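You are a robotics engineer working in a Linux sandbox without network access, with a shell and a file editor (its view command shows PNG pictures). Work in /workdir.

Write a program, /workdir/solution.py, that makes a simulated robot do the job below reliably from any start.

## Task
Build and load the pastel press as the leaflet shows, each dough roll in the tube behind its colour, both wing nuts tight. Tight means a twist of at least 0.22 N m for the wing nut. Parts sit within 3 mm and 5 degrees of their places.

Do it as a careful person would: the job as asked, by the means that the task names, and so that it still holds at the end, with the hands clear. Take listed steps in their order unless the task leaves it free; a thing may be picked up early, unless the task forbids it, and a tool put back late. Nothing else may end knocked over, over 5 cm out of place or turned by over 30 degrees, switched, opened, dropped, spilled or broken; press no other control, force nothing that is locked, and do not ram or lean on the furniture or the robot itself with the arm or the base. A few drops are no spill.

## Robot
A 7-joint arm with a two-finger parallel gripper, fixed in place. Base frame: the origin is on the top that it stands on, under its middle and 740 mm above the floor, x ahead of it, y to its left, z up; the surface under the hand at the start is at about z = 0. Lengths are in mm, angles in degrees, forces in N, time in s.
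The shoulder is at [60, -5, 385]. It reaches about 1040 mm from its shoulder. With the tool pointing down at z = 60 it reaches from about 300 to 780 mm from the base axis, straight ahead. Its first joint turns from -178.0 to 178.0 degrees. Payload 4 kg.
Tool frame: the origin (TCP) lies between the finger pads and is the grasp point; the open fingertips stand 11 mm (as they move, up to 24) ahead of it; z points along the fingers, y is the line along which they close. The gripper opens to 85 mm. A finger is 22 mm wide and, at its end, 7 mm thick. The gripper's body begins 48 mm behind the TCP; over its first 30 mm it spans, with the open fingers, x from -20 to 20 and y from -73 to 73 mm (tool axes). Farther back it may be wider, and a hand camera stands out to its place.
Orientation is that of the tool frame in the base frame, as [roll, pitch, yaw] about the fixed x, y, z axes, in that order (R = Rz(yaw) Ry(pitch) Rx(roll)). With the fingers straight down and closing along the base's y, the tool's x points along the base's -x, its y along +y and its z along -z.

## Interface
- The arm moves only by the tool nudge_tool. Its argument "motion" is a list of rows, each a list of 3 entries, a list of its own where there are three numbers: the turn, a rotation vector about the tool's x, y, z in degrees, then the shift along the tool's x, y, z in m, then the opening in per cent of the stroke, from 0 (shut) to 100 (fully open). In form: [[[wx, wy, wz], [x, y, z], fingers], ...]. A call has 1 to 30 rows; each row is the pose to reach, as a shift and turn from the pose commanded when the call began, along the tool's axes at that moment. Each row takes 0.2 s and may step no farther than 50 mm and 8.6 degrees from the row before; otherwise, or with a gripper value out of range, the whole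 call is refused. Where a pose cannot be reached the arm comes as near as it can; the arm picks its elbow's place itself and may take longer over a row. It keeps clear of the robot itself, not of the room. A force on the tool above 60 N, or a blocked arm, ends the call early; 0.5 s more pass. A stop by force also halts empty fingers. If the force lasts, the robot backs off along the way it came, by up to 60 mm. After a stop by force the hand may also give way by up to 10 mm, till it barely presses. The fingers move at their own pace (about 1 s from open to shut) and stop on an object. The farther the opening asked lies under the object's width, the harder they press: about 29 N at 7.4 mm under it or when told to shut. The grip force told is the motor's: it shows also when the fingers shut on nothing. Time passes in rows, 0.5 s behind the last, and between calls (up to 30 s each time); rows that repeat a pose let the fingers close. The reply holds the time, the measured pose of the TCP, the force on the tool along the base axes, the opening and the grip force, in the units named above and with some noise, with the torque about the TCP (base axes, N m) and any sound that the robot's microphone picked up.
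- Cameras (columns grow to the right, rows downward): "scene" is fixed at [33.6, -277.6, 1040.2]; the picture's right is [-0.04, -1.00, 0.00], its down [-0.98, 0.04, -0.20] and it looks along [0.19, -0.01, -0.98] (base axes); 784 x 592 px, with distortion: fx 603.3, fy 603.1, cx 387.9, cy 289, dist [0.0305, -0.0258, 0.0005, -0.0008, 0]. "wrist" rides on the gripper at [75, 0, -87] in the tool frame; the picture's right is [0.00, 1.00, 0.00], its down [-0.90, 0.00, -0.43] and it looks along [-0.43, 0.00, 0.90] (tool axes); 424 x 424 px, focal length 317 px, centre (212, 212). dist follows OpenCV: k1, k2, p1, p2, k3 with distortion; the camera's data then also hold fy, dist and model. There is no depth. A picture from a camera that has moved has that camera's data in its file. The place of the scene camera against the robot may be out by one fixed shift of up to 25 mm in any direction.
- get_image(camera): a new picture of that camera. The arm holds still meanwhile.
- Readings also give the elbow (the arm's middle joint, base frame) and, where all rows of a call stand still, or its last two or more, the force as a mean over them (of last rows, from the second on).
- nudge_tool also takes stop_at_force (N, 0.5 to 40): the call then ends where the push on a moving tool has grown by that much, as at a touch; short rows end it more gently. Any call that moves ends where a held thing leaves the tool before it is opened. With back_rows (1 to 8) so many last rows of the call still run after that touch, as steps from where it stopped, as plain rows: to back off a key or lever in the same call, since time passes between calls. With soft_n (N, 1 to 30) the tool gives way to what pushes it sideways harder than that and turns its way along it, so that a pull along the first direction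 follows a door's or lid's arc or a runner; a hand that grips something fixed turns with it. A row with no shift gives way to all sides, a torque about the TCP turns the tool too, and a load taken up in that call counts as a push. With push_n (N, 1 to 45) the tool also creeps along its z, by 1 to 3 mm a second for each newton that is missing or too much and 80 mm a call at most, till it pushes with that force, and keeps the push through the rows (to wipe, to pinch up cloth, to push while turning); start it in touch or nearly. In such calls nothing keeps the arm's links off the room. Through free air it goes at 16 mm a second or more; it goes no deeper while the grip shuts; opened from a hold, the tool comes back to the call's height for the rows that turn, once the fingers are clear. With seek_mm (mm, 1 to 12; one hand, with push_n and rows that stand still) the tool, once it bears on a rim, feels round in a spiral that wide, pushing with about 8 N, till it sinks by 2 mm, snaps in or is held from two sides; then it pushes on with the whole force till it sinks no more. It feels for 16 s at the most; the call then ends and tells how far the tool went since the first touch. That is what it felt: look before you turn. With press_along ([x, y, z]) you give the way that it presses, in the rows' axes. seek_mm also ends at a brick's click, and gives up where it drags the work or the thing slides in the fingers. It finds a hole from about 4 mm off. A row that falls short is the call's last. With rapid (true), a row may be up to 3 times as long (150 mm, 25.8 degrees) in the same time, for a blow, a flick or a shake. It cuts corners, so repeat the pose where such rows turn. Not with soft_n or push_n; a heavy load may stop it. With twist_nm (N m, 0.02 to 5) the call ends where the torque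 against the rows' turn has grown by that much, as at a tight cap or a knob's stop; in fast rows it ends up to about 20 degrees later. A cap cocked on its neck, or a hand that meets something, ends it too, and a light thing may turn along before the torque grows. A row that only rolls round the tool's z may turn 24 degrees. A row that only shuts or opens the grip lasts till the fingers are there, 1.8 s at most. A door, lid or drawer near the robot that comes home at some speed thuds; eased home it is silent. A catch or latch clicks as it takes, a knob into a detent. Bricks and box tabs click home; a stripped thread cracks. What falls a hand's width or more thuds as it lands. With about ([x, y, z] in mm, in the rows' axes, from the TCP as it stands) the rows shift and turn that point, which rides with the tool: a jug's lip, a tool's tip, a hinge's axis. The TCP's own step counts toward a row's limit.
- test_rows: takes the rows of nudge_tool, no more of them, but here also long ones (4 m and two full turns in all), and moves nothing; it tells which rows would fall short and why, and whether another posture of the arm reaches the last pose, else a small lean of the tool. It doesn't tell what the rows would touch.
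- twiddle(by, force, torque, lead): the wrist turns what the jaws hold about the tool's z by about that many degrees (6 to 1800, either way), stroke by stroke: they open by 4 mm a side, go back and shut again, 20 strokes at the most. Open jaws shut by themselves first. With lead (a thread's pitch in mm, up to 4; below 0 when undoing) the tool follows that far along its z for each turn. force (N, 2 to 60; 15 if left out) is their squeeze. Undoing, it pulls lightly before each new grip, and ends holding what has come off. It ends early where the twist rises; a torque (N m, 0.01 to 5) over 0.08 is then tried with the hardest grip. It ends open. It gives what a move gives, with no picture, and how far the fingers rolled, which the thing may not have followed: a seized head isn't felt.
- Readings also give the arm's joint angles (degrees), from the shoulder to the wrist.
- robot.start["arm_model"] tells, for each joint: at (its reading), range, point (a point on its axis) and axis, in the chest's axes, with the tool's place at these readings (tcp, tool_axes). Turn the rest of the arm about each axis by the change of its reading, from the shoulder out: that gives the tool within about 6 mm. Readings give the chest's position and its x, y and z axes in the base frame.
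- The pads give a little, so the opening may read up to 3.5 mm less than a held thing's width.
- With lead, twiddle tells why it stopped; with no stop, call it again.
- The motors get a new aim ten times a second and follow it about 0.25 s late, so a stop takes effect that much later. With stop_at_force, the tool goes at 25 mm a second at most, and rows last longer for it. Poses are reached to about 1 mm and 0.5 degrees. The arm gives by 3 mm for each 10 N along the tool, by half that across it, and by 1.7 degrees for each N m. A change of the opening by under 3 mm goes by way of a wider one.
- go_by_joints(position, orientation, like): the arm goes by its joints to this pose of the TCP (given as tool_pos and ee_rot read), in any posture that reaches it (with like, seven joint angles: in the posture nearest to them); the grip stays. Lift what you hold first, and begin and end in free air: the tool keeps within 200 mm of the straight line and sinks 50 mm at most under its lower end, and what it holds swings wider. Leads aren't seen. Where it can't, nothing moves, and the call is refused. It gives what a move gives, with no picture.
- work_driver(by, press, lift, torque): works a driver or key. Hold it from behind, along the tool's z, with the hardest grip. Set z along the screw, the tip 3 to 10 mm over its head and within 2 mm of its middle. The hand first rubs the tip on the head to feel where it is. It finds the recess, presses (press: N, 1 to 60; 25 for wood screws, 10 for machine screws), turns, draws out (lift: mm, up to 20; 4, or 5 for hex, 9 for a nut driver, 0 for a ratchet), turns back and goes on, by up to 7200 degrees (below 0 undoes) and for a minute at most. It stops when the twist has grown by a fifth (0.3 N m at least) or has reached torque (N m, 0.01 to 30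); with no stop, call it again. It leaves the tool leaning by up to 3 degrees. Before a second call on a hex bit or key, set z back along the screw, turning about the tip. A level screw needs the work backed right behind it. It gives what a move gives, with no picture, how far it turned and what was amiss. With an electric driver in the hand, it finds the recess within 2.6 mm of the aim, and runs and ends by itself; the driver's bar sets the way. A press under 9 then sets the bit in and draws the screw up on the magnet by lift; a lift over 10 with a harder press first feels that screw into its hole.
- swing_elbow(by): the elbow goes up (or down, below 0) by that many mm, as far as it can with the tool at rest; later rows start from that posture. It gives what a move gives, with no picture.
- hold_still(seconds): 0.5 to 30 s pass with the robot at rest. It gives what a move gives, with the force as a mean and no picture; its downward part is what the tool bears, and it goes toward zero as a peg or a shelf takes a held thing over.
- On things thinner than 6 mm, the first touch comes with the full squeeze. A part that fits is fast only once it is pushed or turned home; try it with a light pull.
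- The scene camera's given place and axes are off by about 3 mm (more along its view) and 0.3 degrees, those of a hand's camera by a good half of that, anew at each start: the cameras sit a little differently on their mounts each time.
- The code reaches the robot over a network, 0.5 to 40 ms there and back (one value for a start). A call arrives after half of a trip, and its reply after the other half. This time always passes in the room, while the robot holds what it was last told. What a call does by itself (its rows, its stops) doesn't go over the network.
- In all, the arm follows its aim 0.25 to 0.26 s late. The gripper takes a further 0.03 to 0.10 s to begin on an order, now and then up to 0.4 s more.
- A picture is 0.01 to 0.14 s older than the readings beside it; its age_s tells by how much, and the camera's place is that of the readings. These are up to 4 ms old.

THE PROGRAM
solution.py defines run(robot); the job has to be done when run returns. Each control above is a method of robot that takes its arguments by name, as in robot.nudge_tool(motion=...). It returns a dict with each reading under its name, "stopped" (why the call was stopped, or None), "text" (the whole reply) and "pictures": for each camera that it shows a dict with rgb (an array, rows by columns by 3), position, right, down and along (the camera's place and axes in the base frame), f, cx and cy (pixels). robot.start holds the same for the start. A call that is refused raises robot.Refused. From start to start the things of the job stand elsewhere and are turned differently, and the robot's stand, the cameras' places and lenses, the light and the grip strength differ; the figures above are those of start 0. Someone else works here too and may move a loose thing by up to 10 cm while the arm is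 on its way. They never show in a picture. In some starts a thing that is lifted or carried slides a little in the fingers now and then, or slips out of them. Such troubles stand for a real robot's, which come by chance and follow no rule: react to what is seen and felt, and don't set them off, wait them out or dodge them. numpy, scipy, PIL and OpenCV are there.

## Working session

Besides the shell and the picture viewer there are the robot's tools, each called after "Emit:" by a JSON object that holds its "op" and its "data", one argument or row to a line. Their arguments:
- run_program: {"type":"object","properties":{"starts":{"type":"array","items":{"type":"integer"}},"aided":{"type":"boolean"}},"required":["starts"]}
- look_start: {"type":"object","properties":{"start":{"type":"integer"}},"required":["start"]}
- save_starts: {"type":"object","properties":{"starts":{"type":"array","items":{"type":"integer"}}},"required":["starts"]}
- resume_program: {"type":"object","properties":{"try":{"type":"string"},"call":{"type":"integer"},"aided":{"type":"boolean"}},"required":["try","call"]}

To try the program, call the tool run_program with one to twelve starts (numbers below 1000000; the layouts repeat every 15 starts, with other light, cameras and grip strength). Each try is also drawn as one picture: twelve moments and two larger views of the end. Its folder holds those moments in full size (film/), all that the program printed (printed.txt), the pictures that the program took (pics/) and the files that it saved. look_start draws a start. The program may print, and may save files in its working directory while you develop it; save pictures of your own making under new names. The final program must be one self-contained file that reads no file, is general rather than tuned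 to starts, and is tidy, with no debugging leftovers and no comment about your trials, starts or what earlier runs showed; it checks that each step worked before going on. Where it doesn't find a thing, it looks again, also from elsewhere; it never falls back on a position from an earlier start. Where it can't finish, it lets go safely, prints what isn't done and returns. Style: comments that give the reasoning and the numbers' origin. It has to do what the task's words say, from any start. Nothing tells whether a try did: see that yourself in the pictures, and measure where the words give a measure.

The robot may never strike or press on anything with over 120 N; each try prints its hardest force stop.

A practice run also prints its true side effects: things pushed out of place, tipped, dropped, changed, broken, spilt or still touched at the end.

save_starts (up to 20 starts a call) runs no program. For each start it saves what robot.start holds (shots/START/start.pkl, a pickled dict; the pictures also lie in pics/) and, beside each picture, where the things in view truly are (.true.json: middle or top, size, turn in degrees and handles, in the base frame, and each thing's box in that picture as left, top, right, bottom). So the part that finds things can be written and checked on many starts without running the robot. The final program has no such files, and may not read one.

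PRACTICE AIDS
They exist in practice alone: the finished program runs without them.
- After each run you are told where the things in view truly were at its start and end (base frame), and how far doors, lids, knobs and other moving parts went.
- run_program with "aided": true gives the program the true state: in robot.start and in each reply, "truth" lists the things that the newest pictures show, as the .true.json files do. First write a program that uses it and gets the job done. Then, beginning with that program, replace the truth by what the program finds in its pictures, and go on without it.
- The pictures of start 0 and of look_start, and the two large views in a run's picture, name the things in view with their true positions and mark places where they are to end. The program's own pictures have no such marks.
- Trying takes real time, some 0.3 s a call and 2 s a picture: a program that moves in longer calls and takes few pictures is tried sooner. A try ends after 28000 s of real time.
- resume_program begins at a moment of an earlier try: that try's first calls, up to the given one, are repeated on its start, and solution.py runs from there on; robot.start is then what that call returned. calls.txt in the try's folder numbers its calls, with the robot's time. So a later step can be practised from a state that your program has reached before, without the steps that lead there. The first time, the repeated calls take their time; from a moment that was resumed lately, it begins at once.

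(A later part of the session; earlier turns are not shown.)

```bash
cd /workdir && ls && wc -l src/* && cat src/80_job.py && cat runs/011_start8/notes.txt
```

```text
__pycache__
dev
pics
runs
shots
solution.py
src
start0
v
  165 src/10_geometry.py
  180 src/20_models.py
  257 src/30_vision.py
   82 src/40_kinematics.py
   99 src/50_arm.py
  178 src/55_room.py
  243 src/60_finding.py
   33 src/62_clutter.py
   88 src/65_hand.py
  237 src/70_looking.py
  265 src/75_gripping.py
  178 src/80_job.py
 2005 total


# ---------------------------------------------------------------------------
# The job.
# ---------------------------------------------------------------------------

class Job:
    def __init__(self, robot):
        self.arm = Arm(robot)
        self.room = Room(self.arm.kinematics)
        self.hand = Hand(self.arm, self.room)
        self.scout = Scout(self.hand)
        self.finder = self.scout.finder
        self.planner = Planner(self.arm, self.room)
        self.face = None

    def pick(self, thing, grip):
        arm, hand = self.arm, self.hand
        thing.T = grip.T
        arm.set_fingers(grip.opening)
        hand.travel(thing.T @ grip.G @ shift(0, 0, -HOVER))
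        view = hand.picture()
        score = self.finder.refine([view], thing, (7, 5, 3, 2, 1.5, 1.5))
        note('hover', thing, round(score, 2), np.r_[difference(grip.T, thing.T)], arm.joints)  #dev
        show('hover', view, [thing])  #dev
        tool = thing.T @ grip.G
        hand.go(tool @ shift(0, 0, -45))
        if not (hand.feel(tool @ shift(0, 0, -4), 5, 5) and hand.feel(tool, 5, 2)):
            raise Trouble(f"the hand met something on its way to the {thing}")
        note('at grip', np.r_[difference(tool, arm.T)])  #dev
        (x, _, z), (_, tilt, _) = difference(tool, arm.T)
        arm.set_fingers(grip.face.width - grip.face.squeeze)
        note('closed', arm.opening, arm.force)  #dev
        hand.held, hand.grip, self.face = thing, grip.G @ shift(x, 0, z) @ turn(Y, tilt), grip.face
        hand.feel(shift(0, 0, LIFT) @ arm.aim, 25, 5)
        note('lifted', arm.opening, arm.force, arm.torque)  #dev

    def aim(self, seat, twin):
        hand, room = self.hand, self.room
        over = seat.raised(seat.entry + LIFT) @ seat.T @ twin @ hand.grip
        group, load, best = Group(room.press), hand.load(), (-1, over)
        ahead, aside = unit(over[:3, 0] * (1, 1, 0)), unit(over[:3, 1] * (1, 1, 0))
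        for x, y, z in [(0, 0, 0)] + [(x, y, 15) for x in (0, 30) for y in (-55, 55)] * (hand.held.model.radius > 40):
            T = pose(x * ahead + y * aside + z * Z) @ over
            if room.free([T], load, 10):
                camera = self.arm.camera(T, self.arm.opening)
                camera.hand += [s.moved(T @ inverse(hand.grip)) for s in hand.held.model.solids]
                points = apply(room.press[0].T, group.contour(apply(inverse(room.press[0].T), camera.eye))[0])
                best = max(best, (camera.sees(points, room.solids(hand.held)).sum(), T), key=lambda entry: entry[0])
        hand.travel(best[1])
        view = hand.picture()
        hand.see_grip(view)
        self.scout.see_press(view)
        holder = seat.holder
        if holder.model is not BASE:
            T = fit([view], holder.model, holder.T, (0.4, 0.4, 0.05, 0.03, 0.03, 0.2), room.solids(holder, hand.held), (2, 1.5, 1.5))
            note('holder', np.r_[difference(holder.T, T)])  #dev
            holder.T = T
        show('aim', view, room.press)  #dev

    def insert(self, seat):
        arm, hand, thing = self.arm, self.hand, self.hand.held
        cost, twin = self.planner.best_place(thing, self.face, hand.grip, seat)
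        self.aim(seat, twin)
        home = seat.T @ twin @ hand.grip
        hand.go(seat.raised(seat.entry + 15) @ home)
        hand.go(seat.raised(seat.entry + 2.5) @ home, 5)
        note('over', np.r_[difference(seat.T @ twin, arm.T @ inverse(hand.grip))], arm.joints)  #dev
        if seat.entry > 6 and not hand.feel(seat.raised(seat.entry - 5) @ home, 3, 1):
            arm.call([arm.aim] * 3, push_n=8, seek_mm=3, press_along=list(-seat.T[:3, 2] @ arm.T[:3, :3]))
            note('seek', arm.stopped, np.r_[difference(seat.T @ twin, arm.T @ inverse(hand.grip))])  #dev
            arm.aim, arm.axes = arm.T, arm.T[:3, :3]
        if seat.entry > 6:
            hand.feel(seat.raised(seat.drop + (0 if seat.drop else 4)) @ home, 5, 3)
        if not seat.drop:
            hand.feel(seat.raised(-3) @ home, 4, 1)
        note('down', np.r_[difference(seat.T @ twin, arm.T @ inverse(hand.grip))], arm.force)  #dev
        arm.set_fingers(self.face.width + 9)
        hand.held = None
        thing.T = seat.T @ twin
        self.room.press.append(thing)
        hand.go(arm.aim @ shift(0, 0, -45))

    def check(self, thing, seat):
        view = self.scout.look_at(thing)
        self.scout.see_press(view)
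        others = self.finder.others(thing)
        T = fit([view], thing.model, thing.T, (1, 1, 0.2, 0.1, 0.1, 1), others)
        note('check', thing, np.r_[difference(thing.T, T)], support([view], thing.model, T, others))  #dev
        thing.T = T
        show('check', view, [thing])  #dev

    def set_down(self, stop):
        arm, hand, thing = self.arm, self.hand, self.hand.held
        cost, twin = self.planner.best_place(thing, self.face, hand.grip, stop)
        hand.travel(stop.raised(LIFT) @ stop.T @ twin @ hand.grip)
        hand.see_grip(hand.picture())
        home = stop.T @ twin @ hand.grip
        hand.go(stop.raised(8) @ home)
        hand.feel(stop.raised(-4) @ home, 2.5, 1)
        note('set down', np.r_[difference(stop.T @ twin, arm.T @ inverse(hand.grip))], arm.force)  #dev
        arm.set_fingers(self.face.width + 9)
        hand.held, thing.T = None, stop.T @ twin
        hand.go(arm.aim @ shift(0, 0, -45))

    def fetch(self, model, colour, seat):
        things = [t for t in self.room.things if t.model is model and t.colour == colour and t not in self.room.press]
        self.planner.memory = {}
        thing = min(things, key=lambda t: self.planner.plan(t, seat)[0])
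        for _ in range(4):
            cost, grip, stop = self.planner.choose(thing, seat)
            note('--', thing, cost, stop is seat, grip and grip.G[:3, 2:].T)  #dev
            self.pick(thing, grip)
            if stop is seat:
                return thing
            self.set_down(stop)

    def put(self, model, colour, seat):
        thing = self.fetch(model, colour, seat)
        self.insert(seat)
        self.check(thing, seat)
        return thing

    def nut(self, x):
        arm, hand, base = self.arm, self.hand, self.room.press[0]
        seat = Seat(base, shift(x, 0, BAR_TOP), 12, 12)
        seat.offset = seat.offset @ turn(Z, 95 - self.room.kinematics.joints(seat.T @ turn(Y, 180))[6])
        nut = self.fetch(NUT, None, seat)
        self.aim(seat, np.eye(4))
        home = seat.T @ hand.grip
        hand.go(seat.raised(16) @ home)
        hand.feel(seat.raised(5) @ home, 3, 1)
        for k in range(24):
            note('nut', k, np.r_[difference(seat.T, arm.T @ inverse(hand.grip))], arm.force, arm.torque, arm.joints, arm.opening)  #dev
            start = arm.aim
            arm.call([start @ turn(Z, a) for a in range(15, 181, 15)] + [start @ turn(Z, 180)] * 2, push_n=4, twist_nm=0.15)
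            note('turned', arm.stopped, np.r_[difference(start, arm.T)], arm.force, arm.torque, arm.opening)  #dev
            arm.aim, arm.axes = arm.T, arm.T[:3, :3]
            if arm.stopped:
                break
            arm.set_fingers(58)
            z = difference(start, arm.T)[0][2]
            note('opened', np.r_[difference(start, arm.T)], arm.force)  #dev
            arm.aim, arm.axes = arm.T, arm.T[:3, :3]
            arm.call([start @ shift(0, 0, z) @ turn(Z, a) for a in np.arange(157.5, -1, -22.5)] + [start @ shift(0, 0, z)] * 2)
            arm.set_fingers(10)
        for k in range(3):
            start = arm.aim
            arm.call([start @ turn(Z, a) for a in range(2, 50, 2)], twist_nm=0.15)
            note('tight', arm.stopped, np.r_[difference(start, arm.T)], arm.force, arm.torque, arm.opening)  #dev
            if arm.torque[2] > 0.3 or arm.torque[2] < -0.3:
                break
        arm.set_fingers(58)
        hand.held = None
        nut.T = arm.T @ inverse(hand.grip)
        self.room.press.append(nut)
        hand.go(arm.aim @ shift(0, 0, -45))
        self.check(nut, seat)

    def do(self):
        self.scout.survey()
        base = self.room.press[0]
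        self.put(SLAB, None, Seat(base, shift(0, 0, PLATE_TOP), 4))
        block = self.put(BLOCK, None, Seat(base, shift(0, 0, SLAB_TOP), STUD_TOP - SLAB_TOP))
        if block.T[:3, 0] @ base.T[:3, 0] < 0:
            block.T = block.T @ turn(Z, 180)
        tubes = [self.put(TUBE, None, Seat(block, shift(x, 0, 0), 22)) for x in BORES]
        for tube, colour in zip(tubes, DOUGH):
            self.put(ROLL, colour, Seat(tube, np.eye(4), 55, 33))
        for tube in tubes:
            self.put(RAM, None, Seat(tube, shift(0, 0, 38), 17))
        self.put(BAR, None, Seat(base, shift(0, 0, RAM_TOP), STUD_TOP - RAM_TOP))
        for x in STUDS:
            self.nut(x)


def run(robot):
    Job(robot).do()
11 t17 found base 0.69
11 t17 found rack 0.69
11 t17 found block 0.64
11 t17 found bar 0.84
11 t17 found slab 0.85
11 t17 found tube 1.00
11 t17 found tube 0.93
11 t17 found tube 0.91
11 t17 found tube 0.90
11 t17 found yellow roll 0.82
11 t17 found blue roll 0.70
11 t17 found brown roll 0.96
11 t17 found white roll 0.63
11 t17 found ram 0.73
11 t17 found ram 0.71
11 t17 found ram 0.51
11 t17 found wing nut 0.64
15 t51 straighten [-57.1  55.4 -55.5  80.1  27.2  64.7 -29.6] True
19 t61 mount [-0.68 -0.45  1.44] [ 0.08 -0.1  -0.19] base [521.98 -94.33   3.99] yaw -76.90 tilt [0.57 3.09]
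19 t61 found ram 0.60
19 t61 found wing nut 0.61
19 t61 -- slab 25.76 True [[-0.14  0.   -0.99]
 [ 2.51  0.   28.39]]
22 t81 hover slab 0.92 [ 0.41 -0.72 -0.86  0.38 -0.02  0.02] [-18.9  60.   -2.8  66.9  -0.3  45.8  17.7]
25 t86 at grip [-0.02 -0.23 -1.09  0.31 -0.12 -0.17]
26 t88 closed 50.00 [-0.12 -0.08  0.37]
27 t90 lifted 50.00 [ 0.14  0.06 -1.2 ] [ 0.   -0.05  0.03]
27 t90 Traceback (most recent call last):
  File "solution.py", line 2051, in run
    try: _run(_Log(robot))
         ~~~~^^^^^^^^^^^^^
  File "solution.py", line 2005, in run
    Job(robot).do()
    ~~~~~~~~~~~~~^^
  File "solution.py", line 1990, in do
    self.put(SLAB, None, Seat(base, shift(0, 0, PLATE_TOP), 4))
    ~~~~~~~~^^^^^^^^^^^^^^^^^^^^^^^^^^^^^^^^^^^^^^^^^^^^^^^^^^^
  File "solution.py", line 1947, in put
    self.insert(seat)
    ~~~~~~~~~~~^^^^^^
  File "solution.py", line 1891, in insert
    self.aim(seat, twin)
    ~~~~~~~~^^^^^^^^^^^^
  File "solution.py", line 1870, in aim
    for x, y, z in [(0, 0, 0)] + [(x, y, 15) for x in (0, 30) for y in (-55, 55)] * (hand.held.model.radius > 40):
                                 ~~~~~~~~~~~~~~~~~~~~~~~~~~~~~~~~~~~~~~~~~~~~~~~~~^~~~~~~~~~~~~~~~~~~~~~~~~~~~~~~
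TypeError: can't multiply sequence by non-int of type 'numpy.bool'

27 t90 END real 156 cpu 55
```

```bash
cd /workdir && cat src/10_geometry.py src/20_models.py
```

```text
import math
from functools import lru_cache
from itertools import product

import cv2
import numpy as np
from scipy import ndimage, optimize
from scipy.spatial.transform import Rotation

# ---------------------------------------------------------------------------
# Geometry. Lengths are in mm, angles in degrees; a pose is a 4 x 4 matrix.
# ---------------------------------------------------------------------------

X, Y, Z = np.eye(3)


def unit(v):
    return v / np.maximum(np.linalg.norm(v, axis=-1, keepdims=True), 1e-9)


def pose(place=(0, 0, 0), axes=None):
    T = np.eye(4)
    T[:3, 3] = place
    if axes is not None:
        T[:3, :3] = axes
    return T


def shift(x, y, z):
    return pose((x, y, z))


def turn(axis, degrees=1.0):
    """The pose that turns by degrees times the length of axis."""
    return pose(axes=cv2.Rodrigues(np.radians(np.asarray(axis, float) * degrees))[0])


def turn_vector(T):
    return Rotation.from_matrix(T[:3, :3]).as_rotvec(degrees=True)


def inverse(T):
    return pose(-T[:3, :3].T @ T[:3, 3], T[:3, :3].T)


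def apply(T, points):
    return np.asarray(points, float) @ T[:3, :3].T + T[:3, 3]


def heading(v):
    return math.degrees(math.atan2(v[1], v[0]))


def angle_between(a, b):
    return math.degrees(math.acos(max(-1, min(a @ b / math.sqrt((a @ a) * (b @ b)), 1))))


def flat_pose(x, y, z, yaw):
    return shift(x, y, z) @ turn(Z, yaw)


def difference(A, B):
    """Shift and turn from pose A to pose B, in A's axes."""
    D = inverse(A) @ B
    return D[:3, 3], turn_vector(D)


def between(A, B, share):
    move, rotation = difference(A, B)
    return A @ pose(move * share) @ turn(rotation, share)


class Solid:
    """A box, or a cylinder along its own z, given by its middle and half sizes."""

    def __init__(self, T, half, is_round):
        self.T, self.half, self.is_round = T, np.array(half, float), is_round
        self.radius = np.sqrt(self.half @ self.half)

    def moved(self, T):
        return Solid(T @ self.T, self.half, self.is_round)

    def distance(self, points):
        """Signed distance of the points from the surface, below 0 inside."""
        p = (points - self.T[:3, 3]) @ self.T[:3, :3]
        x, y, z = (np.abs(p[..., i]) for i in range(3))
        beyond = [np.hypot(x, y) - self.half[0]] if self.is_round else [x - self.half[0], y - self.half[1]]
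        beyond = np.array(beyond + [z - self.half[2]])
        return np.sqrt(np.square(np.maximum(beyond, 0)).sum(0)) + np.minimum(beyond.max(0), 0)

    def hides(self, points, eye, grow):
        """Which points the solid, grown by that much, hides from the eye."""
        p = (points - self.T[:3, 3]) @ self.T[:3, :3]
        d = (eye - points) @ self.T[:3, :3]
        d[np.abs(d) < 1e-9] = 1e-9
        half = self.half + grow
        a, b = (-half - p) / d, (half - p) / d
        enter, leave = np.minimum(a, b), np.maximum(a, b)
        if self.is_round:
            dd = (d[:, :2] ** 2).sum(1)
            mid = -(p[:, :2] * d[:, :2]).sum(1) / dd
            square = mid ** 2 - ((p[:, :2] ** 2).sum(1) - half[0] ** 2) / dd
            width = np.where(square > 0, np.sqrt(np.abs(square)), -1)
            enter[:, :2], leave[:, :2] = (mid - width)[:, None], (mid + width)[:, None]
        return np.maximum(enter.max(1), 0) < np.minimum(leave.min(1), 1)

    def outline(self):
        """Few points that span the solid: a long one gets rings of them all along."""
        ring = circle(0, 0, 0, 1, 0.4)[0][:, :2] if self.is_round else [(1, 1), (1, -1), (-1, 1), (-1, -1)]
        levels = np.linspace(-1, 1, int(self.half[2] / 25) + 2)
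        return apply(self.T, np.c_[np.tile(ring, (len(levels), 1)), levels.repeat(len(ring))] * self.half)

    def surface(self, step):
        """Points on the surface, about a step apart."""
        ticks = [np.linspace(-h, h, int(np.ceil(2 * h / step)) + 1) for h in self.half]
        if self.is_round:
            r = self.half[0]
            rings = [(r, z) for z in ticks[2]]
            rings += [(s, z) for s in np.arange(0, r - step / 2, step) for z in ticks[2][[0, -1]]]
            p = np.vstack([circle(0, 0, z, s, step)[0] for s, z in rings])
        else:
            p = np.stack(np.meshgrid(*ticks), -1).reshape(-1, 3)
            p = p[(np.abs(p) > self.half - 1e-6).any(1)]
        return apply(self.T, p)


def box(x, y, z):
    """A box from its ranges along the three axes."""
    low, high = np.sort([x, y, z]).T
    return Solid(pose((low + high) / 2), (high - low) / 2, False)


def cylinder(radius, z, x=0, y=0):
    return Solid(shift(x, y, (z[0] + z[1]) / 2), (radius, radius, abs(z[1] - z[0]) / 2), True)


def line(a, b, step=3.0):
    """Points and tangents along a straight edge; its corners are left out."""
    a, b = np.array(a, float), np.array(b, float)
    n = max(int(np.linalg.norm(b - a) / step), 1)
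    return a + np.outer((np.arange(n) + 0.5) / n, b - a), np.tile(unit(b - a), (n, 1))


def circle(x, y, z, radius, step=1.6):
    n = max(int(2 * np.pi * radius / step), 8)
    a = np.arange(n) * 2 * np.pi / n
    c, s = np.cos(a), np.sin(a)
    return np.c_[x + radius * c, y + radius * s, np.full(n, z)], np.c_[-s, c, np.zeros(n)]


def join(curves):
    return tuple(np.vstack(part) for part in zip(*curves))


def rectangle(x, y, z, corner=0.0, step=3.0):
    """The four sides of a level rectangle, less its rounded corners."""
    return join([line((x[0] + corner, v, z), (x[1] - corner, v, z), step) for v in y]
                + [line((u, y[0] + corner, z), (u, y[1] - corner, z), step) for u in x])


def box_edges(x, y, z, corner=1.0, step=3.0):
    return join([rectangle(x, y, h, corner, step) for h in z]
                + [line((u, v, z[0]), (u, v, z[1]), step) for u in x for v in y])


# ---------------------------------------------------------------------------
# The parts, as measured in close hand-camera pictures. Each one's origin is in
# the middle of its underside, with x along its length.
# ---------------------------------------------------------------------------

BOARD_TOP = 8.0
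PLATE_TOP = 18.0                      # of the press base
SLAB_TOP = PLATE_TOP + 16.0
BLOCK_TOP = SLAB_TOP + 22.0
TUBE_TOP = SLAB_TOP + 55.0
ROLL_TOP = SLAB_TOP + 38.0
RAM_TOP = ROLL_TOP + 40.0
BAR_TOP = RAM_TOP + 16.0
STUD_TOP = 140.0
STUDS = (-92.0, 92.0)
BORES = (-54.0, -18.0, 18.0, 54.0)    # of the block; the colour chips lie in front of them
CHIP_Y = -43.5
NUT_HEIGHT = 12.0                     # of its hub
RACK_COLUMNS = (-78.0, -26.0, 26.0, 78.0)
RACK_ROWS = {"roll": -58.0, "ram": 0.0, "tube": 58.0}
RACK_TOP = 10.0


class Model:
    """A part's solids, the edges that it shows, and the cylinders whose outline it shows."""

    def __init__(self, name, solids, edges, outlined=(), rounded=(), is_round=False):
        self.name, self.solids, self.outlined, self.is_round = name, solids, outlined, is_round
        # A rounded edge shows only where the side under it faces away: (curve, outward normals).
        self.rounded = rounded
        self.points, self.tangents = join(edges)
        self.surface = np.vstack([s.surface(max(4.0, s.half.max() / 12)) for s in solids])
        self.middle = (self.surface.min(0) + self.surface.max(0)) / 2
        self.size = np.ptp(self.surface, axis=0)
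        self.radius = np.linalg.norm(self.surface - self.middle, axis=1).max()

    def contour(self, eye):
        """Edge points and tangents for an eye at that place in the part's frame."""
        curves = [(self.points, self.tangents)]
        for (points, tangents), outward in self.rounded:
            far = ((eye - points) * outward).sum(1) < 0
            curves.append((points[far], tangents[far]))
        for c in self.outlined:
            middle, (r, _, h) = c.T[:3, 3], c.half
            to_eye = (eye - middle) * (1, 1, 0)
            near = r / np.linalg.norm(to_eye)
            if near < 0.9:
                e = unit(to_eye)
                for side in (-1, 1):
                    p = middle + r * (near * e + side * np.sqrt(1 - near ** 2) * np.cross(Z, e))
                    curves.append(line(p - h * Z, p + h * Z, 2.0))
        return join(curves)


def plank(name, length, width, height, holes=()):
    ranges = (-length / 2, length / 2), (-width / 2, width / 2), (0, height)
    rims = [circle(x, 0, height, r) for x, r in holes]
    return Model(name, [box(*ranges)], [box_edges(*ranges)] + rims)


def make_base():
    # The plate's edges are rounded: its outline runs 4 mm over its foot and 2 mm under its top.
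    plate = (-110, 110), (-55, 55), (4, PLATE_TOP - 2)
    studs = [cylinder(5, (PLATE_TOP, STUD_TOP - 1), x) for x in STUDS]
    threads = [cylinder(5, (104, STUD_TOP - 1), x) for x in STUDS]
    rim = box((-80, 80), (-30, 30), (PLATE_TOP - 2, PLATE_TOP + 4))
    label = PLATE_TOP + 0.3
    edges = [rectangle(*plate[:2], 4, corner=4)]
    edges += [line((x, -52, label), (x, -35, label), 2) for x in (-80.3, 80.3)]
    edges += [rectangle((x - 14.2, x + 14.2), (CHIP_Y - 8, CHIP_Y + 8), label, 4, 2) for x in BORES]
    edges += [circle(x, 0, STUD_TOP, 4.0, 0.8) for x in STUDS]
    rounded = [(line((-106, 55 * s, 16), (106, 55 * s, 16)), s * Y) for s in (-1, 1)]
    rounded += [(line((110 * s, -51, 16), (110 * s, 51, 16)), s * X) for s in (-1, 1)]
    core = box((-106, 106), (-51, 51), (0, PLATE_TOP))
    return Model("base", [core, box(*plate), rim] + studs, edges, threads, rounded)


def make_rack():
    body = (-105, 105), (-85, 85), (0, RACK_TOP)
    holes = [circle(x, RACK_ROWS["ram"], RACK_TOP, 8.5, 1.0) for x in RACK_COLUMNS]
    return Model("rack", [box(*body)], [rectangle(*body[:2], RACK_TOP, 2, 5)] + holes)


def make_turned(name, steps, rims):
    solids = [cylinder(r, z) for r, z in steps]
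    return Model(name, solids, [circle(0, 0, z, r) for r, z in rims], solids, is_round=True)


def make_nut():
    hub = cylinder(11, (0, NUT_HEIGHT))
    wings = [box((side * 10, side * 24), (-2.5, 2.5), (4, 24)) for side in (-1, 1)]
    edges = [circle(0, 0, NUT_HEIGHT, 11, 1.2), circle(0, 0, 0, 11), circle(0, 0, NUT_HEIGHT, 5, 1.0)]
    edges += [line((side * 14, y, 21), (side * 22, y, 21), 1.2) for side in (-1, 1) for y in (-2.5, 2.5)]
    return Model("wing nut", [hub] + wings, edges, [hub])


BOARD = Model("board", [box((-380, 380), (-115, 115), (0, BOARD_TOP))],
              [rectangle((-380, 380), (-115, 115), BOARD_TOP, 2, 8)])
RACK = make_rack()
BASE = make_base()
SLAB = plank("slab", 150, 50, 16)
BLOCK = plank("block", 212, 44, 22, [(x, 11.5) for x in BORES] + [(x, 5.5) for x in STUDS])
BAR = plank("bar", 212, 30, 16, [(x, 5.6) for x in STUDS])
TUBE = make_turned("tube", [(11, (0, 55))], [(11, 0), (10.9, 54.8), (8.1, 54.8), (8.1, 0)])
ROLL = make_turned("roll", [(7.5, (0, 38))], [(7.3, 0), (7.3, 38)])
RAM = make_turned("ram", [(7.5, (0, 26)), (11, (26, 40))], [(7.3, 0), (11, 26), (10.8, 40)])
NUT = make_nut()


class Group:
    """Things that move as one, in the frame of the first. It can be fitted like a model."""

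    def __init__(self, things):
        self.members = [(t.model, inverse(things[0].T) @ t.T) for t in things]
        self.solids = [s.moved(T) for model, T in self.members for s in model.solids]
        self.middle = things[0].model.middle

    def contour(self, eye):
        curves = [(T, model.contour(apply(inverse(T), eye))) for model, T in self.members]
        return join([(apply(T, points), tangents @ T[:3, :3].T) for T, (points, tangents) in curves])


class Thing:
    """A part of the job and where it is believed to be."""

    def __init__(self, model, T, colour=None):
        self.model, self.T, self.colour = model, T, colour

    def __str__(self):
        return f"{self.colour} {self.model.name}" if self.colour else self.model.name

    @property
    def middle(self):
        return apply(self.T, self.model.middle)

    def solids(self):
        return [s.moved(self.T) for s in self.model.solids]


# ---------------------------------------------------------------------------
# The hand, in the tool frame, from the data sheet and side views of it.
# ---------------------------------------------------------------------------

STROKE = 85.0
PAD_HALF = 11.0
# The hand camera's place and axes (right, down, along): it looks in by 25.5 degrees.
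MOUNT = shift(75, 0, -87.4) @ turn(Y, -25.5) @ turn(Z, 90)


def fingertip(opening):
    """How far the tips stand ahead of the TCP: they swing on links 57 mm long."""
    return np.sqrt(57.2 ** 2 - (opening / 2 - 5.2) ** 2) - 32.6


def finger_solids(opening):
    tip, y = fingertip(opening), opening / 2
    pads = [box((-PAD_HALF, PAD_HALF), (s * y, s * (y + 7)), (tip - 38, tip)) for s in (-1, 1)]
    backs = [box((-8, 8), (s * (y + 7), s * (y + 13.5)), (tip - 38, tip - 6)) for s in (-1, 1)]
    return pads + backs


def body_solids(opening):
    tip, y = fingertip(opening), opening / 2
    links = []
    for s in (-1, 1):
        links += [box((-17.5, 17.5), (s * y, s * (y + 15)), (tip - 52, tip - 38)),
                  box((-14, 14), (s * y, s * (y + 32)), (tip - 62, tip - 41)),
                  box((-14, 14), (0, s * max(y + 32, 56)), (tip - 82, tip - 62)),
                  box((-14, 14), (0, s * max(y + 32, 67)), (-92, tip - 82))]
    camera = Solid(MOUNT @ shift(0, 0, -13), (13, 13, 12), False)
    return links + [box((-20, 20), (-42, 42), (-101, -48)), cylinder(39, (-300, -101)),
                    box((-54, -30), (-19, 19), (-119, -82)), camera, box((37, 70), (-6, 6), (-126, -104)),
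                    box((33, 78), (-46, 46), (-165, -139)), cylinder(55, (-360, -230))]


def hand_in_view(tool, opening):
    """The parts of the hand that its camera can see: the fingers, their links and the palm."""
    return [s.moved(tool) for s in finger_solids(opening) + body_solids(opening)[:9]]
```

```bash
cd /workdir && cat src/30_vision.py src/40_kinematics.py src/50_arm.py
```

```text
# ---------------------------------------------------------------------------
# Seeing: a part's edges are projected into the pictures and its pose is moved
# till they lie on the edges found there.
# ---------------------------------------------------------------------------

# Ranges of the three tone values for each colour, once the camera's cast is taken out.
TONES = {
    "green": ((3.2, 5.6), (-0.26, -0.11), (-0.2, 0.03)),      # the table, and the press base
    "board": ((3.8, 5.6), (0.04, 0.15), (-0.3, -0.12)),
    "rack": ((3.8, 5.6), (0.16, 0.26), (-0.42, -0.24)),
    "walnut": ((3.4, 5.1), (0.17, 0.32), (-0.2, -0.06)),
    "white": ((4.85, 5.6), (-0.03, 0.04), (-0.07, 0.03)),
    "steel": ((4.35, 5.6), (-0.06, 0.04), (-0.06, 0.08)),
    "black": ((2.0, 4.45), (-0.06, 0.05), (-0.05, 0.1)),
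    "brass": ((2.8, 5.4), (0.08, 0.7), (-2.5, -0.6)),
    "yellow": ((3.6, 5.4), (0.15, 0.38), (-1.2, -0.62)),
    "blue": ((3.0, 5.2), (-0.4, -0.05), (0.5, 1.2)),
    "brown": ((3.2, 5.0), (0.45, 0.8), (-0.4, -0.12)),
}
TONE_BLUR = np.array([0.12, 0.03, 0.04], np.float32)
TABLE_TONE = np.array([0, -0.17, -0.10])
DOUGH = ("yellow", "blue", "brown", "white")


class Camera:
    """A pinhole camera at a pose, with the solids of the hand in front of it."""

    def __init__(self, T, focal, centre, size, hand=()):
        self.T, self.focal, self.centre, self.size, self.hand = T, focal, centre, size, list(hand)

    @property
    def eye(self):
        return self.T[:3, 3]

    def project(self, points):
        p = (points - self.eye) @ self.T[:3, :3]
        return p[..., :2] / np.maximum(p[..., 2:], 1.0) * self.focal + self.centre

    def ray(self, pixels):
        p = (np.asarray(pixels, float) - self.centre) / self.focal
        return np.concatenate([p, np.ones_like(p[..., :1])], -1) @ self.T[:3, :3].T

    def on_level(self, pixels, z):
        d = self.ray(pixels)
        return self.eye + d * (z - self.eye[2]) / np.minimum(d[..., 2:], -1e-3)

    def inside(self, pixels, border=3):
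        return ((pixels > border) & (pixels < self.size - 1 - border)).all(-1)

    def sees(self, points, others=()):
        """Which points are in the picture and hidden neither by the hand nor by other solids."""
        seen = self.inside(self.project(points))
        if not seen.any():
            return seen
        # Only solids that reach into the cone from the eye round the points can hide any.
        rays = unit(points[seen] - self.eye)
        middle = unit(rays.mean(0))
        cone = np.arccos(min((rays @ middle).min(), 1))
        for solids, grow in ((self.hand, 1.5), (others, -0.4)):
            for solid in solids:
                to = solid.T[:3, 3] - self.eye
                far = np.sqrt(to @ to)
                if far < solid.radius + 3 or np.arccos(to @ middle / far * 0.999999) < cone + np.arcsin((solid.radius + 3) / far):
                    seen[seen] = ~solid.hides(points[seen], self.eye, grow)
        return seen


class View(Camera):
    """A picture, freed of distortion, with its camera."""

    def __init__(self, picture):
        u, _, vt = np.linalg.svd(np.c_[picture["right"], picture["down"], picture["along"]])
        self.given = pose(picture["position"], u @ vt)
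        rgb = picture["rgb"]
        focal = np.array([picture["f"], picture.get("fy", picture["f"])])
        centre = np.array([picture["cx"], picture["cy"]]) - 0.5    # counted from a pixel's middle
        super().__init__(self.given, focal, centre, np.array(rgb.shape[1::-1]))
        if "dist" in picture:
            K = np.array([[focal[0], 0, centre[0]], [0, focal[1], centre[1]], [0, 0, 1]])
            rgb = cv2.undistort(rgb, K, np.array(picture["dist"], float))
        self.rgb = rgb.astype(np.float32)
        self.smooth = cv2.GaussianBlur(self.rgb, (0, 0), 0.6)
        # Tone: the log of the brightness, and the logs of red and of blue over green.
        log = np.log(self.smooth + 8)
        self.tone = np.dstack([log.mean(2), log[..., 0] - log[..., 1], log[..., 2] - log[..., 1]])
        self.likenesses = {}

    @property
    def tool(self):
        """The tool's pose when a picture of the hand camera was taken."""
        return self.given @ inverse(MOUNT)

    def likeness(self, colours):
        """For each pixel, 0 to 1: how much it looks like one of these colours."""
        if colours not in self.likenesses:
            maps = []
            for low, high in (np.array(TONES[colour], np.float32).T for colour in colours):
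                beyond = np.maximum(np.maximum(low - self.tone, self.tone - high), 0) / TONE_BLUR
                maps.append(np.exp(-0.5 * np.square(beyond).sum(2)))
            self.likenesses[colours] = np.max(maps, 0)
        return self.likenesses[colours]

    def cover(self, solids):
        """The pixels that these solids cover."""
        mask = np.zeros(self.size[::-1], np.uint8)
        for solid in solids:
            points = solid.outline()
            points = points[(points - self.eye) @ self.T[:3, 2] > 10]
            if len(points) > 2:
                corners = np.round(self.project(points) * 8).astype(np.int32)
                cv2.fillConvexPoly(mask, cv2.convexHull(corners), 1, shift=3)
        return mask

    def sample(self, pixels, image=None):
        """The image's values at an array of pixel places."""
        image = self.smooth if image is None else image
        flat = pixels.reshape(-1, 2).astype(np.float32)
        # remap takes maps with sides under 32768 only, so the list is folded.
        folded = np.pad(flat, ((0, -len(flat) % 512 + 512), (0, 0))).reshape(-1, 512, 2)
        values = cv2.remap(image, folded, None, cv2.INTER_LINEAR, borderMode=cv2.BORDER_REPLICATE)
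        return values.reshape(-1, *image.shape[2:])[:len(flat)].reshape(pixels.shape[:-1] + image.shape[2:])

    def contour(self, model, T, others=()):
        """The visible edge points of a part, with their pixels and normals in the picture."""
        points, tangents = model.contour(apply(inverse(T), self.eye))
        points, tangents = apply(T, points), tangents @ T[:3, :3].T
        seen = self.sees(points, [s.moved(T) for s in model.solids] + list(others))
        points, tangents = points[seen], tangents[seen]
        pixels = self.project(points)
        along = self.project(points + 0.1 * tangents) - pixels
        # An edge seen nearly end-on is crowded into few pixels and has no direction.
        scale = 0.1 * self.focal[0] / np.linalg.norm(points - self.eye, axis=1)
        keep = np.linalg.norm(along, axis=1) > 0.3 * scale
        along = unit(along[keep])
        return points[keep], pixels[keep], np.c_[-along[:, 1], along[:, 0]]

    def find_edges(self, pixels, normals, reach):
        """Offset in pixels along each normal to the nearest clear edge, and its weight (0 to 1)."""
        steps = np.arange(-np.ceil(reach) - 1.5, np.ceil(reach) + 1.6, 0.5)
        sideways = normals[:, ::-1] * (1, -1)
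        grid = pixels[:, None] + steps[:, None] * normals[:, None]
        left, mid, right = (self.sample(grid + s * sideways[:, None]) for s in (-1, 0, 1))
        profile = (left + mid + right) / 3
        across = np.linalg.norm(profile[:, 2:] - profile[:, :-2], axis=2)
        lengthwise = np.linalg.norm(right - left, axis=2)[:, 1:-1] / 2
        # A step counts against the local brightness, as edges in shade are fainter.
        floor = 2.0 + 0.025 * profile[:, 1:-1].mean(2)
        before, here, after = across[:, :-2], across[:, 1:-1], across[:, 2:]
        steps, floor, lengthwise = steps[2:-2], floor[:, 1:-1], lengthwise[:, 1:-1]
        clear = (here >= before) & (here > after) & (here > floor) & (lengthwise < 0.6 * here)
        strength = clear * here / (here + 2 * floor)
        best = np.argmax(strength * np.exp(-0.5 * (steps / (0.8 * reach)) ** 2), axis=1)
        i = np.arange(len(best)), best
        bend = np.minimum(before[i] - 2 * here[i] + after[i], -1e-6)
        return steps[best] + np.clip(0.25 * (before[i] - after[i]) / bend, -0.25, 0.25), strength[i]

    def slopes(self, points, normals):
        """How many pixels each point moves along its normal per mm along the base axes."""
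        p = (points - self.eye) @ self.T[:3, :3]
        n = normals * self.focal / p[:, 2:]
        return np.c_[n, -(n * p[:, :2]).sum(1) / p[:, 2]] @ self.T[:3, :3].T


def colour_cast(views):
    """The tint that the camera and the light add, judged by the table: the greenest large area."""
    tones = np.vstack([view.tone[::4, ::4].reshape(-1, 3) for view in views])
    tones = tones[(tones[:, 0] > 3.6) & (np.abs(tones[:, 2] - TABLE_TONE[2]) < 0.35)]
    table = np.percentile(tones[:, 1], 12)
    for _ in range(3):
        near = tones[np.abs(tones[:, 1] - table) < 0.05]
        table = np.median(near[:, 1])
    return ((np.median(near, 0) - TABLE_TONE) * (0, 1, 1)).astype(np.float32)


def edge_equations(view, model, T, others, reach, pivot):
    """Rows that tie a small shift and turn of the part about the pivot to the edges' offsets."""
    points, pixels, normals = view.contour(model, T, others)
    offsets, weights = view.find_edges(pixels, normals, reach)
    slopes = view.slopes(points, normals)
    return np.c_[slopes, np.radians(np.cross(points - pivot, slopes))], offsets, weights


def robust_solve(A, b, weights, stiffness, pull, scale):
    """Least squares with a prior, in which rows far off by the scale count little."""
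    x = np.zeros(A.shape[1])
    for _ in range(4):
        # Edge points scatter by about 0.3 pixel and neighbours err alike: 0.6 pixel each.
        w = weights / (1 + ((b - A @ x) / scale) ** 2) ** 2 / 0.6 ** 2
        H = (A * w[:, None]).T @ A + stiffness
        x = np.linalg.solve(H, A.T @ (w * b) + pull)
    return x, H


def moved_about(T, pivot, step):
    return pose(pivot + step[:3]) @ turn(step[3:]) @ pose(-pivot) @ T


def support(views, model, T, others=()):
    """The share of the part's visible edge points that lie on an edge, and their number."""
    hits = []
    for view in views:
        _, pixels, normals = view.contour(model, T, others)
        offsets, weights = view.find_edges(pixels, normals, 1.0)
        hits.append(np.minimum(weights / 0.5, 1) * np.exp(-0.5 * (offsets / 0.9) ** 2))
    hits = np.concatenate(hits)
    return hits.sum() / (len(hits) + 5), len(hits)


def fit(views, model, T, spread, others=(), reaches=(5, 3, 2, 1.5, 1.5), axes=np.eye(3), pivot=None):
    """The part's pose that best fits the views.

    spread holds how far the pose may be from T: mm along and degrees about the given axes.
    """
    pivot = apply(T, model.middle) if pivot is None else pivot
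    frame = np.kron(np.eye(2), axes)
    stiffness = frame @ np.diag(1 / np.square(np.array(spread, float))) @ frame.T
    total = np.zeros(6)
    for reach in reaches:
        now = moved_about(T, pivot, total)
        rows = [edge_equations(v, model, now, others, reach, pivot + total[:3]) for v in views]
        A, b, w = (np.concatenate(part) for part in zip(*rows))
        total += robust_solve(A, b, w, stiffness, -stiffness @ total, 0.6 * reach)[0]
    return moved_about(T, pivot, total)


def calibrate(views, things, spreads):
    """The hand camera's true pose against its given one, from parts seen from several sides.

    The parts' poses and the camera's are fitted together; views and things are updated.
    """
    # The mount is off by about 2 mm and 0.2 degrees.
    spread = np.concatenate([[2.5, 2.5, 2.5, 0.3, 0.3, 0.3]] + list(spreads))
    stiffness = np.diag(1 / np.square(spread))
    starts, pivots = [t.T for t in things], [t.middle for t in things]
    total = np.zeros(len(spread))
    for reach in (5, 4, 3, 2, 1.5, 1.5, 1.5):
        rows = []
        for view in views:
            for i, thing in enumerate(things):
                others = [s for t in things if t is not thing for s in t.solids()]
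                J, b, w = edge_equations(view, thing.model, thing.T, others, reach, thing.middle)
                A = np.zeros((len(b), len(total)))
                A[:, 6 * i + 6:6 * i + 12] = J
                # Moving the camera shows like moving the part the other way.
                about_eye = J[:, 3:] + np.radians(np.cross(thing.middle - view.eye, J[:, :3]))
                A[:, :6] = -np.c_[J[:, :3] @ view.T[:3, :3], about_eye @ view.T[:3, :3]]
                rows.append((A, b, w))
        A, b, w = (np.concatenate(part) for part in zip(*rows))
        total += robust_solve(A, b, w, stiffness, -stiffness @ total, 0.6 * reach)[0]
        correction = pose(total[:3]) @ turn(total[3:6])
        for view in views:
            view.T = view.given @ correction
        for i, thing in enumerate(things):
            thing.T = moved_about(starts[i], pivots[i], total[6 * i + 6:6 * i + 12])
    return correction


# ---------------------------------------------------------------------------
# The arm's geometry, for judging poses and ways before they are tried.
# ---------------------------------------------------------------------------

class Kinematics:
    """The arm with its elbow straight up (third joint at 0), which has a closed-form solution."""

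    def __init__(self, model, chest):
        self.range = np.array(model["range"], float)
        points, axes = np.array(model["point"]) + chest, unit(np.array(model["axis"]))
        tool = pose(np.array(model["tcp"]) + chest, np.array(model["tool_axes"]).T)
        # Turn every joint back to 0, where the arm stands straight up.
        T, upright = np.eye(4), []
        for point, axis, reading in zip(points, axes, model["at"]):
            upright.append(apply(T, point))
            T = T @ pose(point) @ turn(axis, -reading) @ pose(-point)
        tool = T @ tool
        self.shoulder = np.array([*upright[0][:2], upright[1][2]])
        self.upper_arm = upright[3][2] - upright[1][2]
        self.forearm = upright[5][2] - upright[3][2]
        self.hand = tool[2, 3] - upright[5][2]
        self.sideways = upright[5][1] - upright[0][1]
        self.flange = turn(Z, heading(tool[:3, 0]))

    def joints(self, T):
        """Joint angles for a tool pose, or None where the arm is too short or too long for it."""
        shape = self.shape(T)
        if shape is None:
            return None
        bearing, pitch, elbow, ahead, aside, twist = shape
        fifth, sixth = self.wrist(ahead, aside)
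        return np.array([bearing, pitch, 0, elbow, fifth, sixth, twist - fifth])

    @staticmethod
    def wrist(ahead, aside):
        """The fifth and sixth joints for a bend of the wrist."""
        way, bend = heading((ahead, aside)), math.hypot(ahead, aside)
        if abs(way) > 115:
            way, bend = way - math.copysign(180, way), -bend
        # A slight bend to the side is made by swinging the elbow, not by whirling the fifth joint.
        return way * min(abs(bend) / 20, 1), bend

    def shape(self, T):
        """The angles of shoulder and elbow, the wrist's bend ahead and aside, and its twist.

        Unlike the joints, these change smoothly where the wrist is straight.
        """
        x, y, z = (T[:3, 3] - self.hand * T[:3, 2] - self.shoulder).tolist()
        out = math.sqrt(max(x * x + y * y - self.sideways ** 2, 1.0))
        a, b = self.upper_arm, self.forearm
        cosine = (out * out + z * z - a * a - b * b) / (2 * a * b)
        if abs(cosine) >= 1:
            return None
        elbow = math.acos(cosine)
        pitch = math.atan2(out, z) - math.atan2(b * math.sin(elbow), a + b * cosine)
        bearing = math.atan2(y, x) - math.atan2(self.sideways, out)
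        c, s, C, S = math.cos(bearing), math.sin(bearing), math.cos(pitch + elbow), math.sin(pitch + elbow)
        forearm = np.array([[C * c, C * s, -S], [-s, c, 0], [S * c, S * s, C]])
        R = (forearm @ T[:3, :3] @ self.flange[:3, :3].T).tolist()
        sine = math.hypot(R[0][2], R[1][2]) + 1e-9
        scale = heading((R[2][2], sine)) / sine
        ahead, aside = R[0][2] * scale, -R[1][2] * scale
        fifth = self.wrist(ahead, aside)[0]
        last = (heading((R[0][0] + R[1][1], R[0][1] - R[1][0])) - fifth + 180) % 360 - 180
        return [math.degrees(bearing), math.degrees(pitch), math.degrees(elbow), ahead, aside, fifth + last]

    def tool(self, shape):
        bearing, pitch, elbow, ahead, aside, twist = shape
        T = pose(self.shoulder) @ turn(Z, bearing) @ turn(Y, pitch) @ shift(0, self.sideways, self.upper_arm)
        T = T @ turn(Y, elbow) @ shift(0, 0, self.forearm) @ turn((aside, ahead, 0))
        return T @ turn(Z, -twist) @ shift(0, 0, self.hand) @ self.flange

    def slack(self, T):
        """Degrees left to the nearest joint limit or to a straight elbow; below 0 if none."""
        q = self.joints(T)
        if q is None:
            return -90.0
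        # Near full stretch 20 degrees of the elbow are only 11 mm; a folded one gives 5 mm a degree.
        return min(150 - abs(q[0]), q[3] - 20, 3 * (self.range[3, 1] - 2 - q[3]),
                   self.range[5, 1] - 6 - abs(q[5]), self.range[6, 1] - 8 - abs(q[6]))


# ---------------------------------------------------------------------------
# Moving: poses in the base frame are turned into rows for the robot.
# ---------------------------------------------------------------------------

class Trouble(Exception):
    """A step did not work out; it may be tried again."""


def straight(A, B, step=25.0):
    """Poses from A (left out) to B, that many mm and at most 8 degrees apart."""
    move, rotation = difference(A, B)
    n = int(max(np.linalg.norm(move) / step, np.linalg.norm(rotation) / 8) + 0.999) or 1
    return [A @ pose(move * k / n) @ turn(rotation, k / n) for k in range(1, n + 1)]


class Arm:
    """The robot, with its newest readings."""

    def __init__(self, robot):
        self.robot = robot
        start = robot.start
        self.kinematics = Kinematics(start["arm_model"], np.array(start["chest position"]))
        self.lens = View(start["pictures"]["wrist"])
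        self.correction = np.eye(4)     # of the hand camera's given pose
        self.cast = 0.0                 # of its colours
        # The tool's reading lies a fixed fraction of a mm off the frame of the camera's poses.
        self.offset = self.lens.tool[:3, 3] - start["tool_pos"]
        self.read(start)
        self.asked = min(self.opening, STROKE)
        self.aim = self.T               # where the motors' present order takes a free tool
        self.axes = self.T[:3, :3]      # of that order itself, along which the rows count

    def read(self, reply):
        axes = Rotation.from_euler("xyz", reply["ee_rot"], degrees=True).as_matrix()
        self.T = pose(reply["tool_pos"] + self.offset, axes)
        self.opening = reply["grip_width"]
        self.force = np.array(reply.get("mean force", reply["contact_force"]))
        self.torque = np.array(reply["wrist_torque"])
        self.joints = np.array(reply["joint angles"])
        self.stopped = reply["stopped"]

    def call(self, poses, **options):
        """One call through the poses. True if the last one was reached."""
        rows = [[list(difference(self.aim, T)[1]), list((T - self.aim)[:3, 3] @ self.axes / 1000),
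                 100 * self.asked / STROKE] for T in poses]
        self.read(self.robot.nudge_tool(motion=rows, **options))
        return self.arrive(poses[-1], self.axes @ self.aim[:3, :3].T @ poses[-1][:3, :3])

    def arrive(self, goal, axes):
        miss, twist = (np.linalg.norm(v) for v in difference(goal, self.T))
        if self.stopped or miss > 6 or twist > 3:
            self.aim, self.axes = self.T, self.T[:3, :3]
            return False
        # A move ends with a steady error and a fresh one of about 0.3 mm. Taking over a third
        # of each small miss learns the first without chasing the second.
        self.aim, self.axes = between(goal, self.T, 0.35 if miss < 1.2 else 0.8), axes
        return True

    def by_joints(self, T):
        """Goes to T in the posture that the ways are planned with; rows let the elbow drift."""
        angles = Rotation.from_matrix(T[:3, :3]).as_euler("xyz", degrees=True)
        self.read(self.robot.go_by_joints(position=list(T[:3, 3] - self.offset), orientation=list(angles),
                                          like=list(self.kinematics.joints(T))))
        return self.arrive(T, T[:3, :3])

    def follow(self, poses, **options):
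        """Goes through any number of poses and comes to rest; False if stopped on the way."""
        while poses:
            # Taking over a miss must not make the first row too long, and a turn vector ends at 180.
            poses = straight(self.aim, poses[0], 48) + poses[1:]
            n = 1
            while n < min(len(poses), 28) and np.linalg.norm(difference(self.aim, poses[n])[1]) < 165:
                n += 1
            # The last row is held, so that the arm is at rest when the readings are taken.
            if not self.call(poses[:n] + [poses[n - 1]] * 2, **options):
                return False
            poses = poses[n:]
        return True

    def line(self, T, step=25.0, **options):
        return self.follow(straight(self.aim, T, step), **options)

    def set_fingers(self, opening):
        self.asked = float(np.clip(opening, 0, STROKE))
        self.read(self.robot.nudge_tool(motion=[[[0, 0, 0], [0, 0, 0], 100 * self.asked / STROKE]] * 2))

    def camera(self, T, opening):
        """The hand camera as it would stand with the tool at T."""
        return Camera(T @ MOUNT, self.lens.focal, self.lens.centre, self.lens.size, hand_in_view(T, opening))

    def picture(self, camera="wrist"):
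        view = View(self.robot.get_image(camera=camera)["pictures"][camera])
        if camera == "wrist":
            view.T = view.given @ self.correction
            view.tone -= self.cast
            view.hand = hand_in_view(view.tool, self.opening)
        return view
```

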